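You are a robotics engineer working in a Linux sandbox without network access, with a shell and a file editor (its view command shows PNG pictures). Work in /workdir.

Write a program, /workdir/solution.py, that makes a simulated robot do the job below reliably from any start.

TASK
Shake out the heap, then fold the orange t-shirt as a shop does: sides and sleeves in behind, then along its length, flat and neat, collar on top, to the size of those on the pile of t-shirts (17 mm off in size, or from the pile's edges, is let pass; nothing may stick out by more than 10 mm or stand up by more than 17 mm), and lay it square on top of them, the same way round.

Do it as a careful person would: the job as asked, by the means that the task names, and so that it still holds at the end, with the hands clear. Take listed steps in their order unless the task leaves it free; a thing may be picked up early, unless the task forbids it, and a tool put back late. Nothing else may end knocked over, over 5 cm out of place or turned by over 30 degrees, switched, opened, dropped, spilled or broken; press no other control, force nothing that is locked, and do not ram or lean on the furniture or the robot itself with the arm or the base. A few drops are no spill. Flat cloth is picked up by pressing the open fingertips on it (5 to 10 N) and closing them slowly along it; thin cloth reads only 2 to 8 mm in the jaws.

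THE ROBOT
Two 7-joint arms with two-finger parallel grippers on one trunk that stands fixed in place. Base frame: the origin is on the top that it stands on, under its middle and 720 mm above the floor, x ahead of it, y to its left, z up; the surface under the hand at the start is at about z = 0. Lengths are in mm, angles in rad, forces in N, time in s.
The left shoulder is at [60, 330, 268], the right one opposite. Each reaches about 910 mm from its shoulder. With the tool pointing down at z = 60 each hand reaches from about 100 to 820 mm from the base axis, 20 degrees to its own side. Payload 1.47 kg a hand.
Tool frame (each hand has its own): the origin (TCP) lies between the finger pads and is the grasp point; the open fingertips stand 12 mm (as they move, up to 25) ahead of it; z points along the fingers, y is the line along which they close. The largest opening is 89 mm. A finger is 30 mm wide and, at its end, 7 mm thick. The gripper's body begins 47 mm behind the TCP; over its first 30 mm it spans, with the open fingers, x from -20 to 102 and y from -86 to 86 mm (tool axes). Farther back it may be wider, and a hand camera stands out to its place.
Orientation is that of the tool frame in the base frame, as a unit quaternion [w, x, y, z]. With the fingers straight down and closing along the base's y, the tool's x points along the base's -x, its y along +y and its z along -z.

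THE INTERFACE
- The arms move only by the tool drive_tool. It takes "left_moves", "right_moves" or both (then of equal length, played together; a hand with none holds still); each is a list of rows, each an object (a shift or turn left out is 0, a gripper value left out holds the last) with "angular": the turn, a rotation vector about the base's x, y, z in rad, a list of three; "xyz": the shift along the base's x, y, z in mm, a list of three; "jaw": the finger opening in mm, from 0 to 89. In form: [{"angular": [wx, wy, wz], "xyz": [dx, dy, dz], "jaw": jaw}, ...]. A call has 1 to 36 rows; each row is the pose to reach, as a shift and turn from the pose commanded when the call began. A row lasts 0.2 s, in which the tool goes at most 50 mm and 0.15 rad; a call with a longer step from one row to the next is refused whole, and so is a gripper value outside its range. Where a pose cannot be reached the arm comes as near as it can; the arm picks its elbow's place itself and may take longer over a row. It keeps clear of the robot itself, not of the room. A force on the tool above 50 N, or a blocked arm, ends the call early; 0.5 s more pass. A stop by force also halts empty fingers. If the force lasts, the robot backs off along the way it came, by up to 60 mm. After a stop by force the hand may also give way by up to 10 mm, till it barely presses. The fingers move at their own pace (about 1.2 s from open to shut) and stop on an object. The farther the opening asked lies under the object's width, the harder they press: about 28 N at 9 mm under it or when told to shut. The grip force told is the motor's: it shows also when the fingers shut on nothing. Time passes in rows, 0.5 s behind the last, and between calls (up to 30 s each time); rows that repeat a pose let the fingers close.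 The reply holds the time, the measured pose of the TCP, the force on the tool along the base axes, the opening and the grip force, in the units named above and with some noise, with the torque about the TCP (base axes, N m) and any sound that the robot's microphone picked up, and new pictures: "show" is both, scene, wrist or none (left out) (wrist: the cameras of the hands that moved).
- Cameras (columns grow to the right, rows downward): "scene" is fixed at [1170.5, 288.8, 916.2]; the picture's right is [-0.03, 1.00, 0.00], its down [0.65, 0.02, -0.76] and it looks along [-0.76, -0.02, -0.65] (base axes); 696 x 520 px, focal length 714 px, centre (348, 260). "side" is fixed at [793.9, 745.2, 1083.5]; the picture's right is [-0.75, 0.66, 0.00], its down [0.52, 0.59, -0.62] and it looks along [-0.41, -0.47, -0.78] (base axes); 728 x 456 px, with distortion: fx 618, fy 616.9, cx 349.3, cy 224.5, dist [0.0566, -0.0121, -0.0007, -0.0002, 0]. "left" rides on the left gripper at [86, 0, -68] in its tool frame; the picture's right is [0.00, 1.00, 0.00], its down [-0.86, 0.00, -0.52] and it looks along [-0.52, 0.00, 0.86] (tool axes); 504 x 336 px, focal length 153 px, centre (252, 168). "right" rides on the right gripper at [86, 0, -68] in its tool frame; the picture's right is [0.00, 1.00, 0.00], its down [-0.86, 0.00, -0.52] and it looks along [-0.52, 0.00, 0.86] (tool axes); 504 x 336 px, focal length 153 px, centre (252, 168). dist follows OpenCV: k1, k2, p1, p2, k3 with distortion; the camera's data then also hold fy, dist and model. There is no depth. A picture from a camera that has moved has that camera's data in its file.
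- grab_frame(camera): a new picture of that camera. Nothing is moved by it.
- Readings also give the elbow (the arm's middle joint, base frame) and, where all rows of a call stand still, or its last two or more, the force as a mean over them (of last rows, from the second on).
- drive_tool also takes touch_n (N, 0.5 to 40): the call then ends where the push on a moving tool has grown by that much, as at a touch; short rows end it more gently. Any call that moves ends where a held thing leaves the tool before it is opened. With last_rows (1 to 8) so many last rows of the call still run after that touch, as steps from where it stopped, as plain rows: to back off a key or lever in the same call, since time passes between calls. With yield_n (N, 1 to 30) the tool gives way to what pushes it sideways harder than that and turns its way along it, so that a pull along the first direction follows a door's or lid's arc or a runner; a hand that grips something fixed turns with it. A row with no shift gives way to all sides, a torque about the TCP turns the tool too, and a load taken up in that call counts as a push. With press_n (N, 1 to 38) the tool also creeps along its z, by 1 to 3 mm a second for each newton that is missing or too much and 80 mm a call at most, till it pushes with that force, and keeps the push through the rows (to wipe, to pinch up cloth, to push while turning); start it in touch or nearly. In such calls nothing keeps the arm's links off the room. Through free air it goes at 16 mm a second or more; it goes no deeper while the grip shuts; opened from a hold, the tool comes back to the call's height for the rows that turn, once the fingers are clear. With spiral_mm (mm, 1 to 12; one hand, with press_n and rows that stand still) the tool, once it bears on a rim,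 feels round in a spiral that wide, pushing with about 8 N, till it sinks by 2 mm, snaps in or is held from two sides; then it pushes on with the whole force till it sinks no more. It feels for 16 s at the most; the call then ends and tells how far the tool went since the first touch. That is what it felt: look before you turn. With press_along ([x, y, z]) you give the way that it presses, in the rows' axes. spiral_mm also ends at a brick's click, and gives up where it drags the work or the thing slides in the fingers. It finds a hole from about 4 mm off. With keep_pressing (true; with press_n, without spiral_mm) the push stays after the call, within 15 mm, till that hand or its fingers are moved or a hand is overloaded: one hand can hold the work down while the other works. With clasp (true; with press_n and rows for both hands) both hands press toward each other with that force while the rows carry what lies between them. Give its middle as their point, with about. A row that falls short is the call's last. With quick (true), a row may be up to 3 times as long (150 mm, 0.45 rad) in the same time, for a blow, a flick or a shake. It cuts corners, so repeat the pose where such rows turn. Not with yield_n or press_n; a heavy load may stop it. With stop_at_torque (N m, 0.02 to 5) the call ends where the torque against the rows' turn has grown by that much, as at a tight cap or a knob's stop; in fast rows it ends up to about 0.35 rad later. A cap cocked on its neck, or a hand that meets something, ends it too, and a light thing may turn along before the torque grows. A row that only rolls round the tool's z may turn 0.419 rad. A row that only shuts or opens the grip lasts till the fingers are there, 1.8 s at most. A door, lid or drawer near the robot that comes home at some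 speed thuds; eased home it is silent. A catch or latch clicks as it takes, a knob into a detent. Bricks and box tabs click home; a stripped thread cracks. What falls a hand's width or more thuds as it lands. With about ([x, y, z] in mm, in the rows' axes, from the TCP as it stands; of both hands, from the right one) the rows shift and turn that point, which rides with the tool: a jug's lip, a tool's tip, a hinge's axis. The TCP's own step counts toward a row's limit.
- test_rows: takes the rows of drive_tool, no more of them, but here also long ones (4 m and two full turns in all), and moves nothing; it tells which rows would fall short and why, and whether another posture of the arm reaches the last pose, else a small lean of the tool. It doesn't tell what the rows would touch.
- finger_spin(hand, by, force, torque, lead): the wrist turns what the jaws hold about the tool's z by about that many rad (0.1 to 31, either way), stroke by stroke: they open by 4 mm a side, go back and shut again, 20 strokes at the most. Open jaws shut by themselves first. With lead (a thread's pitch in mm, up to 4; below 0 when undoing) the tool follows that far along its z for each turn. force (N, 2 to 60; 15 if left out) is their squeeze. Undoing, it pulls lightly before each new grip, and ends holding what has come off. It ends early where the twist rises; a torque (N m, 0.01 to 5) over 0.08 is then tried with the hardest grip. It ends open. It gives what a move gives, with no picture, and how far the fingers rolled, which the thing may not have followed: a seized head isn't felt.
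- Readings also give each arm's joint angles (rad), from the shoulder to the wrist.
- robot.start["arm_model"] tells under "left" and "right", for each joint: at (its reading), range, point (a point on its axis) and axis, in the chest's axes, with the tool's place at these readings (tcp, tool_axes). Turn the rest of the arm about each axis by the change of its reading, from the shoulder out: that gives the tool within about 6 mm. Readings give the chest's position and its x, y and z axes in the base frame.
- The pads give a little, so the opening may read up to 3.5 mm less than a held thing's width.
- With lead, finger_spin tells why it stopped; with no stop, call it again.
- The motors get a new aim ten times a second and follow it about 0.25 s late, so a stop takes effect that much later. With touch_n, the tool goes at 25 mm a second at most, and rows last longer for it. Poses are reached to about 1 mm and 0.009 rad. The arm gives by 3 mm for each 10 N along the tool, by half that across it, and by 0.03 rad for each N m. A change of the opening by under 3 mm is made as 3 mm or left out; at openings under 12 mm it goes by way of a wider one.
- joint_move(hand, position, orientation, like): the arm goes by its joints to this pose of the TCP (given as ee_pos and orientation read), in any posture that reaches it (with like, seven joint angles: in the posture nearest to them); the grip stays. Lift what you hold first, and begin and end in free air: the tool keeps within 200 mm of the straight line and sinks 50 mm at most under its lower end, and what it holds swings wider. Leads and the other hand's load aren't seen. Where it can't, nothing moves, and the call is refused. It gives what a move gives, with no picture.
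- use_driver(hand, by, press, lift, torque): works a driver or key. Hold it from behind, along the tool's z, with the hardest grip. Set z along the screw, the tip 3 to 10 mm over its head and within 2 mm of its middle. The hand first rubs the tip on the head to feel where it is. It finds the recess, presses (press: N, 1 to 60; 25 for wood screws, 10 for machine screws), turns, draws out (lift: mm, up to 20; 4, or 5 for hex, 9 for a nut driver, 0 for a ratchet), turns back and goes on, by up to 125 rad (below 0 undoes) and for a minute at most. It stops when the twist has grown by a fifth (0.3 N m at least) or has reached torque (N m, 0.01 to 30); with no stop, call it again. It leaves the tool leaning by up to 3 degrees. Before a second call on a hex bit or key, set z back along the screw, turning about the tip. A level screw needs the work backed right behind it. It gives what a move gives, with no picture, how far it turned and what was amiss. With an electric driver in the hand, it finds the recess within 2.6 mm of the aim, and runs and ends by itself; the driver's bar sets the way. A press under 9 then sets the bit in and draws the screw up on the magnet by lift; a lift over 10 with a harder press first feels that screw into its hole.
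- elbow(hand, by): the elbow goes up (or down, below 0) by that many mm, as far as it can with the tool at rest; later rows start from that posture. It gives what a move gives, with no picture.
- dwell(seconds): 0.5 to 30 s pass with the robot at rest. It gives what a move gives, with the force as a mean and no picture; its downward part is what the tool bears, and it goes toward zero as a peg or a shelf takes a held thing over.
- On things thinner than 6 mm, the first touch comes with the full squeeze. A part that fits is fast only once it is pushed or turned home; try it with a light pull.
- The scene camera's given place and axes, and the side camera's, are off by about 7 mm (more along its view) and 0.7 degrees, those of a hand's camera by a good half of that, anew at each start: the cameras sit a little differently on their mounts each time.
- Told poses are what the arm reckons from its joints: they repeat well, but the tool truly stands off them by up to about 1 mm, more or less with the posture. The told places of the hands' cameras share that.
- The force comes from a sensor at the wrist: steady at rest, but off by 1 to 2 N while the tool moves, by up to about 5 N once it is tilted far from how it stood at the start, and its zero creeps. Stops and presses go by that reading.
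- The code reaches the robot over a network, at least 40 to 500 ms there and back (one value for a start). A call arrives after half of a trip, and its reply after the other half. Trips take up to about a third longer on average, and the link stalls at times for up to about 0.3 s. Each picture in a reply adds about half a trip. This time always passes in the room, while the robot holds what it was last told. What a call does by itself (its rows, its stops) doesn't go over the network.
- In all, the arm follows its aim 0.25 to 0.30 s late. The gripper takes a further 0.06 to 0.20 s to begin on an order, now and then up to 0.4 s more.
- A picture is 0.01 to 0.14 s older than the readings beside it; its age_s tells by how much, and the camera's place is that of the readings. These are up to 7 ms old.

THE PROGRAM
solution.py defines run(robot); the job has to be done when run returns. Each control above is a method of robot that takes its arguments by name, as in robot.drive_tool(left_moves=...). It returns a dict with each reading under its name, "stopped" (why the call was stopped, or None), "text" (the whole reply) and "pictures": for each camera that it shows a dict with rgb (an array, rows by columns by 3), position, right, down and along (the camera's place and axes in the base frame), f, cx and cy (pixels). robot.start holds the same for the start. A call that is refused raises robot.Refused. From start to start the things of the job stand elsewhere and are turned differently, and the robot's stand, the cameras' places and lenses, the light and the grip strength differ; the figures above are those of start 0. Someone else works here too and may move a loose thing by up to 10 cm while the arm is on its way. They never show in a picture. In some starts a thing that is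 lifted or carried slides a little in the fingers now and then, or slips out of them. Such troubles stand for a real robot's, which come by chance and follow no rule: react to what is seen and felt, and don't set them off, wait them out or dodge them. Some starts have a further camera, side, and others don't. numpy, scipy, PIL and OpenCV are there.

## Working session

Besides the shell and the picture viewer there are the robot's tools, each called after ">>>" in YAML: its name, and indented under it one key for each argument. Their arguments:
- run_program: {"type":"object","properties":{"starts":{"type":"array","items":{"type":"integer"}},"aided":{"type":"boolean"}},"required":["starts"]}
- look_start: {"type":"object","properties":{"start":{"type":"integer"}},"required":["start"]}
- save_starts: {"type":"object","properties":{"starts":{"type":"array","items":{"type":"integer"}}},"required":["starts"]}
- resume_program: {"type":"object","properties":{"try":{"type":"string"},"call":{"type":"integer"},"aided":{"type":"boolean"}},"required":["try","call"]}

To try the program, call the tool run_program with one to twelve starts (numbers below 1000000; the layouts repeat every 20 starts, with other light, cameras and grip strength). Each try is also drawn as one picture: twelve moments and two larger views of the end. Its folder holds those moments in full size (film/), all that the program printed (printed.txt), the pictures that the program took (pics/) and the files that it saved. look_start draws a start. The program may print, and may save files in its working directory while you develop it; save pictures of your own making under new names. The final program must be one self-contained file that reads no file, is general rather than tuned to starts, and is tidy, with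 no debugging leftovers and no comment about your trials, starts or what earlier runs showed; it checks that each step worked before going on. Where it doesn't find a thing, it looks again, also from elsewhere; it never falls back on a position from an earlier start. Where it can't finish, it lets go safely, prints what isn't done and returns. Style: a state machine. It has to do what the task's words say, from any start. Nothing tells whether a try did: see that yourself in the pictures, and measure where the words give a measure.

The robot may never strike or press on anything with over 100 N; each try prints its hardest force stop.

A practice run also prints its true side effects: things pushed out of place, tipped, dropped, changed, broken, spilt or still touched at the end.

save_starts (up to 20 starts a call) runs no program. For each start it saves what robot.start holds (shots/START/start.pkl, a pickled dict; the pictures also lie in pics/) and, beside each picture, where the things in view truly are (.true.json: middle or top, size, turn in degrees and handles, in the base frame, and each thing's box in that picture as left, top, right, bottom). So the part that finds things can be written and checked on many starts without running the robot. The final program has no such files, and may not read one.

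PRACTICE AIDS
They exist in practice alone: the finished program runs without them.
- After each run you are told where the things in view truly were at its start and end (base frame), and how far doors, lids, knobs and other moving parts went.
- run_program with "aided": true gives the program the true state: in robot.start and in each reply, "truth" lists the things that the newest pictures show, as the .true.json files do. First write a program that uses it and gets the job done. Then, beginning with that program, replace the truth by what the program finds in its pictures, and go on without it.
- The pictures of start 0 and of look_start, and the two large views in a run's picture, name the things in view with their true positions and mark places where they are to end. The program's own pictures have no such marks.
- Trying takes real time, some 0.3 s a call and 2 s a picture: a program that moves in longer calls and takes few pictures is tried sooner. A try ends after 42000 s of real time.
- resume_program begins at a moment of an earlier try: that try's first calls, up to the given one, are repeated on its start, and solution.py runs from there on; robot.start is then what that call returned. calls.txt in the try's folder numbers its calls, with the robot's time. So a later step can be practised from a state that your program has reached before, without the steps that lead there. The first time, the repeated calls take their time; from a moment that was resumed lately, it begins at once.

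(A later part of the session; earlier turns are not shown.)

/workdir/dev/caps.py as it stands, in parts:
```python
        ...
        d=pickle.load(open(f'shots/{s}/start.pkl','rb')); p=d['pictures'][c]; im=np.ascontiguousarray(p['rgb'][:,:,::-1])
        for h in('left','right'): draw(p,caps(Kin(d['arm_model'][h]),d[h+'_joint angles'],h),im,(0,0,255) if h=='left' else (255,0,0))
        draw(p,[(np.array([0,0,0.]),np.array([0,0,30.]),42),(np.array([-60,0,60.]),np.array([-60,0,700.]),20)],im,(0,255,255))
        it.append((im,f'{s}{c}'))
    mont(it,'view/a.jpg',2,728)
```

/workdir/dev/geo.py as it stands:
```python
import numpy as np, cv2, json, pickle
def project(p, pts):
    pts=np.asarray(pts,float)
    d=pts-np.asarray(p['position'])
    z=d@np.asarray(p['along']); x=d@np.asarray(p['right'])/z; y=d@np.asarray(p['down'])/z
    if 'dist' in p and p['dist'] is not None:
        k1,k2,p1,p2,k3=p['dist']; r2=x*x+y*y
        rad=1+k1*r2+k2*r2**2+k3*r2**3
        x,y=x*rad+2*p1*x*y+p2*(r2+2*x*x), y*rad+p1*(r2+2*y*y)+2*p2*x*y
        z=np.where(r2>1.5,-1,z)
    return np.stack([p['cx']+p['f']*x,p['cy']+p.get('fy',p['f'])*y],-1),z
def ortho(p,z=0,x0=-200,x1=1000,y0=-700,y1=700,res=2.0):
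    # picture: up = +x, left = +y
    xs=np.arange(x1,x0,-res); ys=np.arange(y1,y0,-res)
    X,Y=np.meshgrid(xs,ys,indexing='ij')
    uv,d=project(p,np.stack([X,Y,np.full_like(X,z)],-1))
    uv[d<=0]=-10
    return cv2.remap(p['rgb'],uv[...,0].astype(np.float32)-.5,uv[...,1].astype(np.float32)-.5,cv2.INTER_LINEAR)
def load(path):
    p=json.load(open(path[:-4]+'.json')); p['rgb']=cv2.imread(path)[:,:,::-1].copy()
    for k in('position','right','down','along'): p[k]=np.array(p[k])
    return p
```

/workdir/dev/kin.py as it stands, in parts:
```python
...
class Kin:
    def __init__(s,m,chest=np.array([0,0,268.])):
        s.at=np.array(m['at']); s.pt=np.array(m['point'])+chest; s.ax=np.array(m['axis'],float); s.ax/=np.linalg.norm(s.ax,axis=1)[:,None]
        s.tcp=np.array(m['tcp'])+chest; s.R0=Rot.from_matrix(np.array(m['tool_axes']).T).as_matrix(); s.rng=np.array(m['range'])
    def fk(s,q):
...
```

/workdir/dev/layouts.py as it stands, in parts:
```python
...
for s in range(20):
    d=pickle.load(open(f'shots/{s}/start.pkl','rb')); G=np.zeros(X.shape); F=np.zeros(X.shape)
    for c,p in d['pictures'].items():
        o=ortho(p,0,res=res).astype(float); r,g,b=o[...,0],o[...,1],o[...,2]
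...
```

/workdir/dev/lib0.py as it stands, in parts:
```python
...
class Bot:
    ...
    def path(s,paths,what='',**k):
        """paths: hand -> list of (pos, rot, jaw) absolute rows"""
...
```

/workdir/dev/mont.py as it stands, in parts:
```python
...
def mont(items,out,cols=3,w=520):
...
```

```bash
cd /workdir; sed -n 1,80p dev/e3.py; python3 dev/showlog.py 006_start2 0 60 | cut -c1-260 | head -70
```

```text
def quat(R):
    q=R.as_quat(); return [float(q[3]),float(q[0]),float(q[1]),float(q[2])]
def run(robot):
    robot=Logged(robot); b=Bot(robot); s=start_no(); rng=np.random.default_rng(s)
    pile=np.array(thing(robot.start['truth'],'yellow')['centre'])
    b.go(left=((400,170,430),None),right=((400,-170,430),None))
    unwind(b,((430,170,450),0),((430,-170,450),0))
    b.snap('left'); b.snap('right'); b.snap('scene')
    b.go(right=((pile[0]+30,pile[1],240),down(az('right',pile),.25)),left=((430,300,450),down(0,.4)))
    b.snap('right'); b.snap('left')
    b.go(right=((430,-170,450),down()),left=((430,170,450),down()))
    if s in(0,1,3,4,13,14):
        for i in range(7):
            way={}
            for h,sg in(('left',1),('right',-1)):
                p=np.array([rng.uniform(300,600),sg*rng.uniform(110,260),rng.uniform(200,560)])
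                way[h]=(p,down(az(h,p)+rng.uniform(-1.2,1.2)*(i>2),rng.uniform(-.1,.5)))
            b.go(**way)
        b.snap('scene'); b.snap('side')
        b.note(robot.elbow(hand='left',by=100)); b.note(robot.elbow(hand='right',by=-60))
        b.go(right=((430,-170,450),down()),left=((430,170,450),down()))
        for q1 in (.4,-.3):
            try: b.note(robot.joint_move(hand='left',position=[480,120,300],orientation=quat(down(.3)),like=[q1,-.2,q1-.46,1.7,0,1.4,.7]))
            except robot.Refused: pass
        robot.test_rows(left_moves=[{'xyz':[600,0,0]}]); robot.test_rows(left_moves=[{'xyz':[0,-250,100]}])
    elif s in(2,7):
        b.go(left=((380,120,50),down()),right=((380,-120,50),down()))
        for j in ((89,60,40,20,0) if s==2 else (75,50,30,12)):
            b.go(left=((380,120,34),None,j),right=((380,-120,34),None,j)); b.jaw(left=j,right=j)
            for h in HANDS:
                b.drive(touch_n=3,**{h+'_moves':[{'xyz':[0,0,-2.*i]} for i in range(1,14)]})
                b.drive(**{h+'_moves':[{}]*2})
        for mode in range(4):
            b.go(left=((380,120,30),None,40))
            if mode==0: b.drive(press_n=7,left_moves=[{},{},{'jaw':0}])
            if mode==1: b.drive(press_n=7,left_moves=[{'jaw':j} for j in(40,40,27,14,0)])
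            if mode==2: b.drive(left_moves=[{'xyz':[0,0,-z],'jaw':j} for z,j in((6,40),(8,40),(7,30),(6.3,20),(5.8,10),(5.5,0),(5.5,0))])
            if mode==3: b.drive(left_moves=[{'xyz':[0,0,-z],'jaw':j} for z,j in((6,40),(8,40),(7,30),(6.3,20),(5.8,10),(5.5,0),(10,0),(-30,0))][:6]+[{'xyz':[0,0,30]}])
        b.go(left=((380,120,120),None,40),right=((380,-120,120),None,40))
        for d in (100,80,60,40,20):
            b.go(left=((380,d,120),None,40),right=((380,-d,120),None,40))
        b.go(left=((380,150,120),down(-1.57),40),right=((380,-150,120),down(1.57),40))
        for d in (120,100,80,60):
            b.go(left=((380,d,120),None,40),right=((380,-d,120),None,40))
        b.go(left=((380,150,120),None,40),right=((380,-150,120),None,40))
        b.go(left=((380,150,120),down(1.57),40),right=((380,-150,120),down(-1.57),40))
        for d in (80,60,40,20):
            b.go(left=((380,d,120),None,40),right=((380,-d,120),None,40))
        b.snap('scene'); b.snap('side')
0 start   t=0.0(+0.0)
1 drive 8  t=3.2(+3.2) l[400.4,170.7,430.1] w88.8 F[-0.3,0.1,0.0] r[399.8,-170.2,430.1] w88.8 F[0.2,0.4,-0.4]
2 drive 24  t=9.6(+6.4) l[430.1,168.9,449.6] w88.8 F[0.2,0.0,0.1] r[429.9,-170.4,449.8] w88.8 F[0.0,0.1,-0.2]
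3 grab_  {'camera': 'left'} t=9.6(+0.0) | taken
4 grab_  {'camera': 'right'} t=9.6(+0.0) | taken
5 grab_  {'camera': 'scene'} t=9.6(+0.0) | taken
6 drive 9  t=13.2(+3.6) l[429.6,300.0,449.7] w88.8 F[0.0,0.2,-0.4] r[693.8,16.2,239.0] w88.8 F[0.2,0.0,-0.9]
7 grab_  {'camera': 'right'} t=13.2(+0.0) | taken
8 grab_  {'camera': 'left'} t=13.2(+0.0) | taken
9 drive 9  t=16.5(+3.3) l[430.1,169.9,450.2] w88.8 F[0.3,-0.3,-0.3] r[430.5,-170.1,451.3] w88.8 F[0.2,0.0,-0.4]
10 drive 10  t=19.5(+3.0) l[379.5,120.3,50.3] w88.8 F[0.0,-0.1,-0.1] r[379.3,-119.3,49.5] w88.8 F[0.0,-0.1,-0.5]
11 drive 1  t=20.4(+0.9) l[380.9,119.9,33.9] w88.8 F[0.2,-0.3,-0.1] r[380.6,-120.2,34.4] w88.8 F[0.3,-0.1,-0.3]
12 drive 1  t=21.4(+1.0) l[380.7,119.9,34.0] w88.8 F[-0.07,-0.17,0.02] r[380.6,-120.2,34.6] w88.8 F[0.23,-0.18,-0.26]
13 drive 13 {'touch_n': 3} t=24.6(+3.2) l[380.4,119.4,12.3] w88.8 F[-0.1,-0.1,0.4] STOP stopped in row 13 (left hand): the force on the tool changed by as much as was asked; the 
14 drive 2  t=25.7(+1.1) l[380.4,119.4,12.3] w88.8 F[0.04,-0.18,0.54]
15 drive 13 {'touch_n': 3} t=29.0(+3.3) r[380.7,-120.2,12.6] w88.8 F[0.4,-0.2,0.5] STOP stopped in row 13 (right hand): the force on the tool changed by as much as was asked; the
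16 drive 2  t=30.2(+1.2) r[380.7,-120.2,12.6] w88.8 F[0.38,-0.18,0.27]
17 drive 1  t=31.7(+1.5) l[380.2,120.5,34.5] w59.9 F[-0.3,-0.2,-0.1] r[379.4,-119.8,34.2] w59.9 F[0.3,0.2,-0.5]
18 drive 1  t=32.6(+0.9) l[380.1,120.4,34.4] w59.9 F[-0.04,-0.33,-0.16] r[379.3,-119.9,34.1] w59.9 F[0.27,0.01,-0.49]
19 drive 13 {'touch_n': 3} t=35.1(+2.5) l[380.2,119.9,21.4] w59.9 F[0.1,-0.6,0.3] STOP stopped in row 9 (left hand): the force on the tool changed by as much as was asked; the c
20 drive 2  t=36.2(+1.1) l[380.2,119.9,21.4] w59.9 F[0.07,-0.43,0.3]
21 drive 13 {'touch_n': 3} t=38.6(+2.4) r[379.3,-120.3,21.2] w59.9 F[0.0,0.0,0.7] STOP stopped in row 9 (right hand): the force on the tool changed by as much as was asked; the 
22 drive 2  t=39.7(+1.1) r[379.3,-120.3,21.2] w59.9 F[0.33,0.2,0.53]
23 drive 1  t=41.2(+1.5) l[380.0,120.0,33.7] w40.0 F[0.2,-0.3,-0.4] r[380.3,-119.4,33.6] w40.0 F[0.2,-0.1,-0.6]
24 drive 1  t=42.2(+1.0) l[380.0,120.1,33.7] w40.0 F[0.01,-0.24,-0.23] r[380.3,-119.5,33.5] w40.0 F[0.3,0.08,-0.51]
25 drive 13 {'touch_n': 3} t=44.3(+2.1) l[380.4,120.3,24.3] w40.0 F[-0.1,-0.3,0.1] STOP stopped in row 7 (left hand): the force on the tool changed by as much as was asked; the c
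26 drive 2  t=45.4(+1.1) l[380.4,120.3,24.3] w40.0 F[-0.01,-0.29,0.16]
27 drive 13 {'touch_n': 3} t=47.5(+2.1) r[380.1,-119.3,24.4] w40.0 F[0.0,-0.1,0.3] STOP stopped in row 7 (right hand): the force on the tool changed by as much as was asked; the 
28 drive 2  t=48.6(+1.1) r[380.1,-119.3,24.4] w40.0 F[-0.07,-0.04,0.14]
29 drive 1  t=50.1(+1.5) l[380.1,119.6,34.0] w20.0 F[0.0,-0.2,-0.2] r[379.6,-119.8,33.4] w20.0 F[0.3,-0.1,-0.3]
30 drive 1  t=51.1(+1.0) l[380.1,119.6,34.0] w20.0 F[0.07,-0.33,-0.31] r[379.5,-119.8,33.3] w20.0 F[0.33,0.02,-0.43]
31 drive 13 {'touch_n': 3} t=53.0(+1.9) l[379.8,119.8,25.6] w20.0 F[0.0,-0.5,0.0] STOP stopped in row 6 (left hand): the force on the tool changed by as much as was asked; the c
32 drive 2  t=54.1(+1.1) l[379.8,120.0,25.6] w20.0 F[-0.07,-0.34,0.07]
33 drive 13 {'touch_n': 3} t=56.0(+1.9) r[379.4,-119.8,25.3] w20.0 F[0.4,-0.4,0.4] STOP stopped in row 6 (right hand): the force on the tool changed by as much as was asked; the 
34 drive 2  t=57.1(+1.1) r[379.4,-119.9,25.3] w20.0 F[0.24,-0.28,0.24]
35 drive 1  t=58.6(+1.5) l[379.4,119.9,33.8] w0.0 F[0.1,-0.3,-0.2] r[380.2,-120.0,33.8] w0.0 F[0.4,0.7,-0.4]
36 drive 1  t=59.6(+1.0) l[379.3,119.9,33.7] w0.0 F[0.03,-0.22,-0.14] r[380.2,-120.0,33.7] w0.0 F[0.33,0.36,-0.55]
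37 drive 13 {'touch_n': 3} t=61.6(+2.0) l[380.0,119.9,24.7] w0.0 F[0.2,-0.3,0.1] STOP stopped in row 7 (left hand): the force on the tool changed by as much as was asked; the c
38 drive 2  t=62.7(+1.1) l[379.9,119.9,24.7] w0.0 F[0.12,-0.34,0.01]
39 drive 13 {'touch_n': 3} t=64.8(+2.1) r[379.9,-119.6,24.7] w0.0 F[0.1,0.0,0.3] STOP stopped in row 7 (right hand): the force on the tool changed by as much as was asked; the 
40 drive 2  t=65.9(+1.1) r[379.9,-119.6,24.7] w0.0 F[0.01,0.28,0.08]
41 drive 1  t=66.8(+0.9) l[380.0,120.2,29.6] w40.0 F[0.1,0.1,-0.2]
42 drive 3 {'press_n': 7} t=68.8(+2.0) l[379.8,119.9,24.8] w0.0 F[-0.46,-0.13,1.49]
43 drive 1  t=70.3(+1.5) l[379.8,120.1,28.9] w40.0 F[0.0,-0.2,-0.2]
44 drive 5 {'press_n': 7} t=74.0(+3.7) l[380.1,120.0,24.6] w0.0 F[-1.11,0.14,6.2]
45 drive 1  t=75.5(+1.5) l[380.0,120.1,28.4] w40.0 F[-0.1,-0.3,-0.5]
46 drive 7  t=83.5(+8.0) l[380.1,119.6,24.7] w0.0 F[-0.2,-0.8,5.2]
47 drive 1  t=85.0(+1.5) l[379.6,121.1,28.3] w40.0 F[0.0,-0.3,-0.2]
48 drive 7  t=88.1(+3.1) l[379.6,121.3,57.7] w0.0 F[0.2,-0.2,-0.4] STOP stopped in row 7 (left hand): the held thing left the tool; the commanded pose is now the 
49 drive 3  t=89.6(+1.5) l[380.1,119.9,120.5] w40.0 F[0.0,0.0,-0.1] r[379.8,-120.0,120.0] w40.0 F[0.5,-0.2,-0.5]
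50 drive 1  t=90.5(+0.9) l[380.4,99.6,120.2] w40.0 F[0.0,-0.1,-0.1] r[379.9,-100.3,119.9] w40.0 F[0.5,0.5,0.0]
51 drive 1  t=91.5(+1.0) l[379.5,80.5,119.9] w40.0 F[0.1,0.2,-0.3] r[380.8,-79.7,120.0] w40.0 F[0.5,0.3,0.2]
52 drive 1  t=92.5(+1.0) l[381.2,67.7,116.7] w37.4 F[-1.4,19.0,0.7] r[380.9,-68.8,116.3] w37.4 F[1.7,-18.8,-1.2]
53 drive 1  t=93.5(+1.0) l[384.6,66.7,112.9] w39.2 F[-0.2,5.1,-0.2] r[382.9,-69.2,112.7] w39.2 F[0.6,-4.9,0.0] STOP stopped in row 1 (left hand): the arm was blocked (hand on the other arm); the commanded p
54 drive 2  t=94.6(+1.1) l[387.4,65.8,108.3] w39.2 F[0.1,5.5,0.3] r[384.6,-69.2,108.1] w39.2 F[0.6,-5.1,-0.3] STOP stopped in row 2 (left hand): the arm was blocked (hand on the other arm); the commanded p | left hand out of reach, approached as far as the arm
55 drive 12  t=97.8(+3.2) l[378.6,148.2,121.1] w40.0 F[0.1,-0.1,0.1] r[379.4,-147.9,121.3] w40.0 F[0.2,0.3,-0.3]
56 drive 1  t=98.8(+1.0) l[380.6,119.7,119.8] w40.0 F[0.1,0.3,-0.2] r[379.9,-120.3,119.7] w40.0 F[-0.3,0.1,-0.6]
57 drive 1  t=99.7(+0.9) l[380.6,105.8,118.2] w40.0 F[0.1,14.2,-0.7] r[381.2,-105.4,118.4] w40.0 F[0.7,-13.7,0.0]
58 drive 1  t=100.9(+1.2) l[385.9,99.8,114.2] w40.0 F[-0.7,0.0,-0.7] r[385.0,-99.5,114.8] w40.0 F[0.5,0.1,0.0] STOP stopped in row 1 (right hand): the force on the tool passed its limit at 57 N (the reading
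59 drive 1  t=102.0(+1.1) l[387.6,94.4,111.6] w40.0 F[-0.5,-0.4,-0.2] r[386.7,-95.8,111.7] w40.0 F[-0.3,0.2,-0.4] STOP stopped in row 1 (left hand): the force on the tool passed its limit at 66 N (the readings
60 drive 2  t=103.2(+1.2) l[378.9,151.3,120.3] w40.0 F[-0.3,0.0,-0.6] r[380.0,-151.5,120.1] w40.0 F[0.5,0.2,-0.2]
```

```bash
mkdir -p /workdir/src; cd /workdir; cat > src/a_head.py <<'E'
"""Shakes out the orange t-shirt, folds it as a shop does and lays it on the pile.

Lengths are in mm, angles in rad, forces in N, all in the robot's base frame.
"""
import itertools
from dataclasses import dataclass, field

import cv2
import numpy as np
from scipy import ndimage
from scipy.optimize import least_squares, minimize
from scipy.spatial.transform import Rotation

HANDS = ("left", "right")
UP = np.array([0.0, 0.0, 1.0])


class Setback(Exception):
    """A step did not work out; the state machine looks again and carries on from what it sees."""


# ---------------------------------------------------------------- plane geometry

def unit(v):
    v = np.asarray(v, float)
    return v / np.maximum(np.linalg.norm(v, axis=-1, keepdims=True), 1e-9)


def heading(v):
    v = np.asarray(v, float)
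    return np.arctan2(v[..., 1], v[..., 0])


def direction(angle):
    return np.stack([np.cos(angle), np.sin(angle)], -1)


def left_of(v):
    v = np.asarray(v, float)
    return np.stack([-v[..., 1], v[..., 0]], -1)


def wrap(angle, period=2 * np.pi):
    return (angle + period / 2) % period - period / 2


def length(v):
    return np.linalg.norm(v, axis=-1)


def at_height(xy, z):
    xy = np.asarray(xy, float)[..., :2]
    return np.concatenate([xy, np.broadcast_to(z, xy.shape[:-1])[..., None]], -1)


@dataclass
class Frame:
    """A place on the table with a forward direction; local points are (ahead, to the left)."""
    origin: np.ndarray
    angle: float

    @property
    def ahead(self):
        return direction(self.angle)

    @property
    def left(self):
        return left_of(self.ahead)

    def world(self, local):
        local = np.asarray(local, float)
        return self.origin + local[..., :1] * self.ahead + local[..., 1:2] * self.left

    def local(self, points):
        offset = np.asarray(points, float)[..., :2] - self.origin
        return np.stack([offset @ self.ahead, offset @ self.left], -1)


@dataclass
class Box(Frame):
    """A rectangle about its origin, up to a height."""
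    size: np.ndarray = None
    top: float = 0.0

    def distance(self, points):
        """Signed distance in the plane from the outline, below 0 inside."""
        over = np.abs(self.local(points)) - self.size / 2
        return length(np.maximum(over, 0)) + np.minimum(over.max(-1), 0)

    def corners(self):
        return self.world(np.array([[1, 1], [1, -1], [-1, -1], [-1, 1]]) * self.size / 2)

E
cat > src/b_arm.py <<'E'

# ---------------------------------------------------------------- the arms' shape and reach

# (link, from, to, radius) with all joints at zero; from the shoulder, y toward the robot's middle
LINK_CAPSULES = [
    (0, (0, 0, -225), (0, 0, -110), 48), (1, (0, 0, -60), (0, 0, -60), 50), (1, (0, -12, 0), (0, 30, 0), 50),
    (2, (0, 76, 0), (0, 70, 95), 43), (2, (0, 30, 130), (0, 0, 190), 44),
    (3, (10, 0, 245), (52, 0, 293), 45),
    (4, (52, -62, 293), (-15, -55, 365), 40), (4, (-25, -15, 410), (-25, 0, 505), 40),
    (5, (-25, -35, 560), (-25, -58, 635), 36),
    (6, (-25, 8, 635), (-95, 0, 640), 43), (6, (-101, 0, 690), (-101, 0, 735), 44)]
# (centre in the tool frame, radius), with the fingers half open
HAND_BALLS = [((0, 22, -85), 42), ((0, -22, -85), 42), ((-26, 0, -92), 28), ((48, 0, -100), 26), ((81, 0, -76), 26),
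              ((0, 46, -45), 24), ((0, -46, -45), 24), ((0, 16, 6), 17), ((0, -16, 6), 17)]
POST_BALLS = [((0, 0, z), 48) for z in (15, 50)] + [((-x, 0, 75), 36) for x in (20, 60, 100)] + [
    ((-60, 0, z), 26) for z in range(110, 900, 35)]
JOINT_MM = 200.0     # what a radian of room at a joint's limit counts as, in mm of clearance


def rotation_vectors(matrices):
    return Rotation.from_matrix(matrices.reshape(-1, 3, 3)).as_rotvec().reshape(matrices.shape[:-1])


def rotation_matrices(vectors):
    return Rotation.from_rotvec(vectors.reshape(-1, 3)).as_matrix().reshape(vectors.shape + (3,))


def ball_gap(centres, radii, others, other_radii):
    """The smallest gap between two sets of balls; leading axes are broadcast."""
    squares = ((centres ** 2).sum(-1)[..., :, None] + (others ** 2).sum(-1)[..., None, :]
               - 2 * centres @ np.swapaxes(others, -1, -2))
    return (np.sqrt(np.maximum(squares, 0)) - radii[:, None] - other_radii).min((-1, -2))


class Arm:
    """Kinematics of one arm for many postures at once."""

    def __init__(self, start, hand):
        model, chest = start["arm_model"][hand], np.array(start["chest position"], float)
        axes = np.array(start["chest axes"], float)
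        self.limits = np.array(model["range"], float)
        self._set(np.array(model["point"]) @ axes + chest, np.array(model["axis"]) @ axes,
                  np.array(model["tcp"]) @ axes + chest, (np.array(model["tool_axes"]) @ axes).T)
        turns, shifts = self._links(-np.array([model["at"]], float))
        self._set(*(part[0] for part in self._geometry(turns, shifts)))
        self.shoulder = self.points[0]
        inward = np.array([1, -np.sign(self.shoulder[1]), 1])
        balls = []
        for link, a, b, radius in LINK_CAPSULES:
            count = int(np.ceil(length(np.subtract(b, a)) / (1.3 * radius))) + 1
            balls += [(link, self.shoulder + p * inward, radius) for p in np.linspace(a, b, count)]
        balls += [(7, self.tcp + self.tool @ centre, radius) for centre, radius in HAND_BALLS]
        self.ball_link, self.ball_centre, self.radii = (np.array(part) for part in zip(*balls))
        self.is_finger = np.arange(len(balls)) >= len(balls) - 2

    def _set(self, points, axes, tcp, tool):
        self.points, self.axes, self.tcp = points, unit(axes), tcp
        self.tool = Rotation.from_matrix(tool).as_matrix()
        self.cross = np.cross(np.eye(3)[None], self.axes[:, None])

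    def _links(self, q):
        turns, shifts = np.empty((len(q), 8, 3, 3)), np.zeros((len(q), 8, 3))
        turns[:, 0] = np.eye(3)
        own = (np.eye(3) + np.sin(q)[..., None, None] * self.cross
               + (1 - np.cos(q))[..., None, None] * (self.cross @ self.cross))
        for i in range(7):
            turns[:, i + 1] = turns[:, i] @ own[:, i]
            shifts[:, i + 1] = shifts[:, i] + (turns[:, i] - turns[:, i + 1]) @ self.points[i]
        return turns, shifts

    def _geometry(self, turns, shifts):
        points = np.einsum("nkij,kj->nki", turns[:, :7], self.points) + shifts[:, :7]
        axes = np.einsum("nkij,kj->nki", turns[:, :7], self.axes)
        return points, axes, turns[:, 7] @ self.tcp + shifts[:, 7], turns[:, 7] @ self.tool

    def pose(self, q):
        return self._geometry(*self._links(q))[2:]

    def balls(self, q):
        turns, shifts = self._links(q.reshape(-1, 7))
        centres = np.einsum("nkij,kj->nki", turns[:, self.ball_link], self.ball_centre) + shifts[:, self.ball_link]
        return centres.reshape(q.shape[:-1] + centres.shape[1:])

    def step(self, q, position, turn, rounds=2):
        """The postures that the controller reaches from q, and by how many mm they miss."""
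        for i in range(rounds + 1):
            points, axes, tcp, tool = self._geometry(*self._links(q))
            miss = turn @ np.swapaxes(tool, 1, 2)
            error = np.concatenate([(position - tcp) / 1000, np.stack(
                [miss[:, 2, 1] - miss[:, 1, 2], miss[:, 0, 2] - miss[:, 2, 0], miss[:, 1, 0] - miss[:, 0, 1]], 1) / 2], 1)
            if i == rounds:
                return q, 1000 * length(error[:, :3]) + 150 * length(error[:, 3:])
            jacobian = np.concatenate([np.cross(axes, tcp[:, None] - points) / 1000, axes], 2)
            gram = np.swapaxes(jacobian, 1, 2) @ jacobian + 1e-4 * np.eye(6)
            change = (jacobian @ np.linalg.solve(gram, error[..., None]))[..., 0]
            q = q + change * np.minimum(1, 0.6 / np.maximum(np.abs(change).max(1, keepdims=True), 1e-9))

    def posture(self, position, turn):
        """Elbow-up postures with the arm in one upright plane, and by how many mm they miss."""
        upper, fore, hand = np.diff([self.points[1], self.points[3], self.points[5], self.tcp], axis=0)[:, ::2]
        wrist = position - turn[:, :, 2] * hand[1] - self.shoulder
        azimuth = heading(wrist)
        lean = np.arctan2((turn[:, :2, 2] * direction(azimuth)).sum(1), -turn[:, 2, 2])
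        out, up = length(wrist[:, :2]) + hand[0] * np.cos(lean), wrist[:, 2] + hand[0] * np.sin(lean)
        a, b = length(upper), length(fore)
        bend = np.arccos(np.clip((out ** 2 + up ** 2 - a * a - b * b) / (2 * a * b), -0.95, 0.99))
        q = np.zeros((len(position), 7))
        q[:, 0] = azimuth * self.axes[0, 2]
        q[:, 1] = np.arctan2(out, up) - np.arctan2(b * np.sin(bend), a + b * np.cos(bend)) - np.arctan2(*upper)
        q[:, 3] = bend + np.arctan2(*upper) - np.arctan2(*fore)
        q[:, 5] = np.pi - lean - q[:, 1] - q[:, 3]
        roll = np.swapaxes(self.pose(q)[1], 1, 2) @ turn
        q[:, 6] = heading(roll[:, :2, 0]) * (self.axes[6] @ self.tool[:, 2])
        return self.step(q, position, turn, 4)

    def follow(self, positions, turns, q=None):
        """The postures along paths (paths by steps by ...), and each path's worst miss."""
        q, worst = self.posture(positions[:, 0], turns[:, 0]) if q is None else (np.tile(q, (len(positions), 1)), 0)
        postures = []
        for i in range(positions.shape[1]):
            q, miss = self.step(q, positions[:, i], turns[:, i])
            worst = np.maximum(worst, miss)
            postures.append(q)
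        return np.stack(postures, 1), worst

    def joint_room(self, q):
        """Room to the joints' limits and to the stretched elbow, in mm of clearance."""
        room = np.minimum(q - self.limits[:, 0], self.limits[:, 1] - q).min(-1)
        return JOINT_MM * np.minimum(room, q[..., 3] - 0.6)

    def self_gap(self, balls):
        near, far = self.ball_link <= 2, self.ball_link >= 6
        return ball_gap(balls[..., near, :], self.radii[near], balls[..., far, :], self.radii[far])

E
cat > /tmp/t.py <<'E'
import sys; sys.path.insert(0,'dev')
exec(open('src/a_head.py').read()+open('src/b_arm.py').read())
from geo import *; from mont import *; import showlog,time
def draw(p,C,R,im,col):
    m=np.zeros(im.shape[:2],np.uint8)
    for c,r in zip(C,R):
        uv,d=project(p,c)
        if d>r*1.5 and abs(uv).max()<3000: cv2.circle(m,(int(uv[0]),int(uv[1])),int(r*p['f']/d),255,-1)
    c,_=cv2.findContours(m,cv2.RETR_LIST,cv2.CHAIN_APPROX_NONE); cv2.drawContours(im,c,-1,col,1)
it=[]
for s,c in((0,'side'),(2,'side'),(13,'side'),(4,'side')):
    d=pickle.load(open(f'shots/{s}/start.pkl','rb')); p=d['pictures'][c]; im=np.ascontiguousarray(p['rgb'][:,:,::-1])
    for h in HANDS:
        A=Arm(d,h); q=np.array([d[h+'_joint angles']]); draw(p,A.balls(q)[0],A.radii,im,(0,0,255) if h=='left' else (255,0,0))
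        P,R=A.pose(q); print(np.round(P[0]-d[h+'_ee_pos'],1),np.round(A.posture(P,R)[0],2),A.posture(P,R)[1],len(A.radii),A.self_gap(A.balls(q)))
    draw(p,[np.array(x[0],float) for x in POST_BALLS],[x[1] for x in POST_BALLS],im,(0,255,255))
    it.append((im,f'{s}{c}'))
mont(it,'view/a.jpg',2,780)
P=np.tile(P,(300,1)); R=np.tile(R,(300,1,1)); t=time.time(); A.follow(np.repeat(P[:,None],20,1),np.repeat(R[:,None],20,1)); print(time.time()-t)
# contacts seen in the logs
L=showlog.load('006_start2'); d=pickle.load(open('shots/2/start.pkl','rb')); AL,AR=Arm(d,'left'),Arm(d,'right')
for e in L:
    if 49<=e['n']<=72 and 'left_joint angles' in e.get('r',{}):
        r=e['r']; a,b=AL.balls(np.array(r['left_joint angles'])),AR.balls(np.array(r['right_joint angles']))
        print(e['n'],round(float(ball_gap(a,AL.radii,b,AR.radii))),r['left_wrist_force'],end='; ')
E
python3 /tmp/t.py
```

```text
[-0.  -0.4  0.2] [[-0.58 -0.4  -0.    2.12  0.    1.42  2.56]] [1.73826825e-12] 38 [254.35083991]
[-0.2 -0.   0.3] [[ 0.72  0.2  -0.    1.55 -0.    1.39 -2.42]] [7.44686664e-11] 38 [348.63089895]
[-0.4  0.  -0.1] [[-0.39 -0.33  0.    2.09 -0.    1.38  2.75]] [3.1394836e-12] 38 [260.29440389]
[ 0.2 -0.3 -0.2] [[ 0.65  0.09 -0.    1.71  0.    1.34 -2.49]] [1.7220146e-11] 38 [336.52359322]
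[-0.  -0.1  0.1] [[ 0.71  0.19 -0.    1.43 -0.    1.52 -2.43]] [4.04710603e-11] 38 [356.65006888]
[ 0.  -0.   0.1] [[-0.53 -0.37  0.    2.11 -0.    1.41  2.61]] [9.95257907e-13] 38 [249.90356473]
[ 0.4  0.4 -0.1] [[ 0.06 -0.15 -0.    2.01 -0.    1.27 -3.08]] [6.03605423e-12] 38 [280.99219843]
[ 0.2 -0.1 -0.2] [[ 0.66 -0.24 -0.    1.98  0.    1.41 -2.49]] [8.00386676e-13] 38 [300.23760859]
0.19089865684509277
49 100 [0.0, 0.0, -0.1]; 50 60 [0.0, -0.1, -0.1]; 51 20 [0.1, 0.2, -0.3]; 52 -4 [-1.4, 19.0, 0.7]; 53 -1 [-0.2, 5.1, -0.2]; 54 -2 [0.1, 5.5, 0.3]; 55 82 [0.1, -0.1, 0.1]; 56 25 [0.1, 0.3, -0.2]; 57 1 [0.1, 14.2, -0.7]; 58 4 [-0.7, 0.0, -0.7]; 59 4 [-0.5, -0.4, -0.2]; 60 110 [-0.3, 0.0, -0.6]; 61 193 [-0.1, -0.2, -0.5]; 62 51 [0.1, 0.0, 0.1]; 63 13 [0.1, 0.1, -0.3]; 64 2 [4.4, 25.8, -4.6]; 65 2 [-0.1, 0.6, 0.0]; 
```

View /workdir/view/a.jpg

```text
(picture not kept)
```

```bash
cd /workdir; python3 - <<'E'
import re
s=open('src/b_arm.py').read()
s=s.replace("""(4, (-25, -15, 410), (-25, 0, 505), 40),
    (5, (-25, -35, 560), (-25, -58, 635), 36),
    (6, (-25, 8, 635), (-95, 0, 640), 43), (6, (-101, 0, 690), (-101, 0, 735), 44)]""","""(4, (-25, -15, 410), (-25, 0, 460), 42),
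    (5, (-25, -20, 500), (-25, -58, 545), 38), (5, (-25, -68, 590), (-25, -66, 635), 38),
    (6, (-25, 0, 635), (-60, 0, 630), 44), (6, (-101, 0, 622), (-101, 0, 735), 45)]""")
open('src/b_arm.py','w').write(s)
E
cat > /tmp/t.py <<'E'
import sys; sys.path.insert(0,'dev')
exec(open('src/a_head.py').read()+open('src/b_arm.py').read())
from geo import *; from mont import *; import showlog,time
def draw(p,C,R,im,col):
    m=np.zeros(im.shape[:2],np.uint8)
    for c,r in zip(C,R):
        uv,d=project(p,c)
        if d>r*1.5 and abs(uv).max()<3000: cv2.circle(m,(int(uv[0]),int(uv[1])),int(r*p['f']/d),255,-1)
    c,_=cv2.findContours(m,cv2.RETR_LIST,cv2.CHAIN_APPROX_NONE); cv2.drawContours(im,c,-1,col,1)
it=[]
for s,c in((0,'side'),(2,'side'),(3,'side'),(7,'side'),(1,'side'),(0,'scene'),(5,'scene'),(9,'side'),(14,'side')):
    d=pickle.load(open(f'shots/{s}/start.pkl','rb'))
    if c not in d['pictures']: c='scene'
    p=d['pictures'][c]; im=np.ascontiguousarray(p['rgb'][:,:,::-1])
    for h in HANDS:
        A=Arm(d,h); q=np.array([d[h+'_joint angles']]); draw(p,A.balls(q)[0],A.radii,im,(0,0,255) if h=='left' else (255,0,0))
    draw(p,[np.array(x[0],float) for x in POST_BALLS],[x[1] for x in POST_BALLS],im,(0,255,255))
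    it.append((im,f'{s}{c}'))
mont(it,'view/a.jpg',3,520)
E
python3 /tmp/t.py
```

```text
(no output)
```

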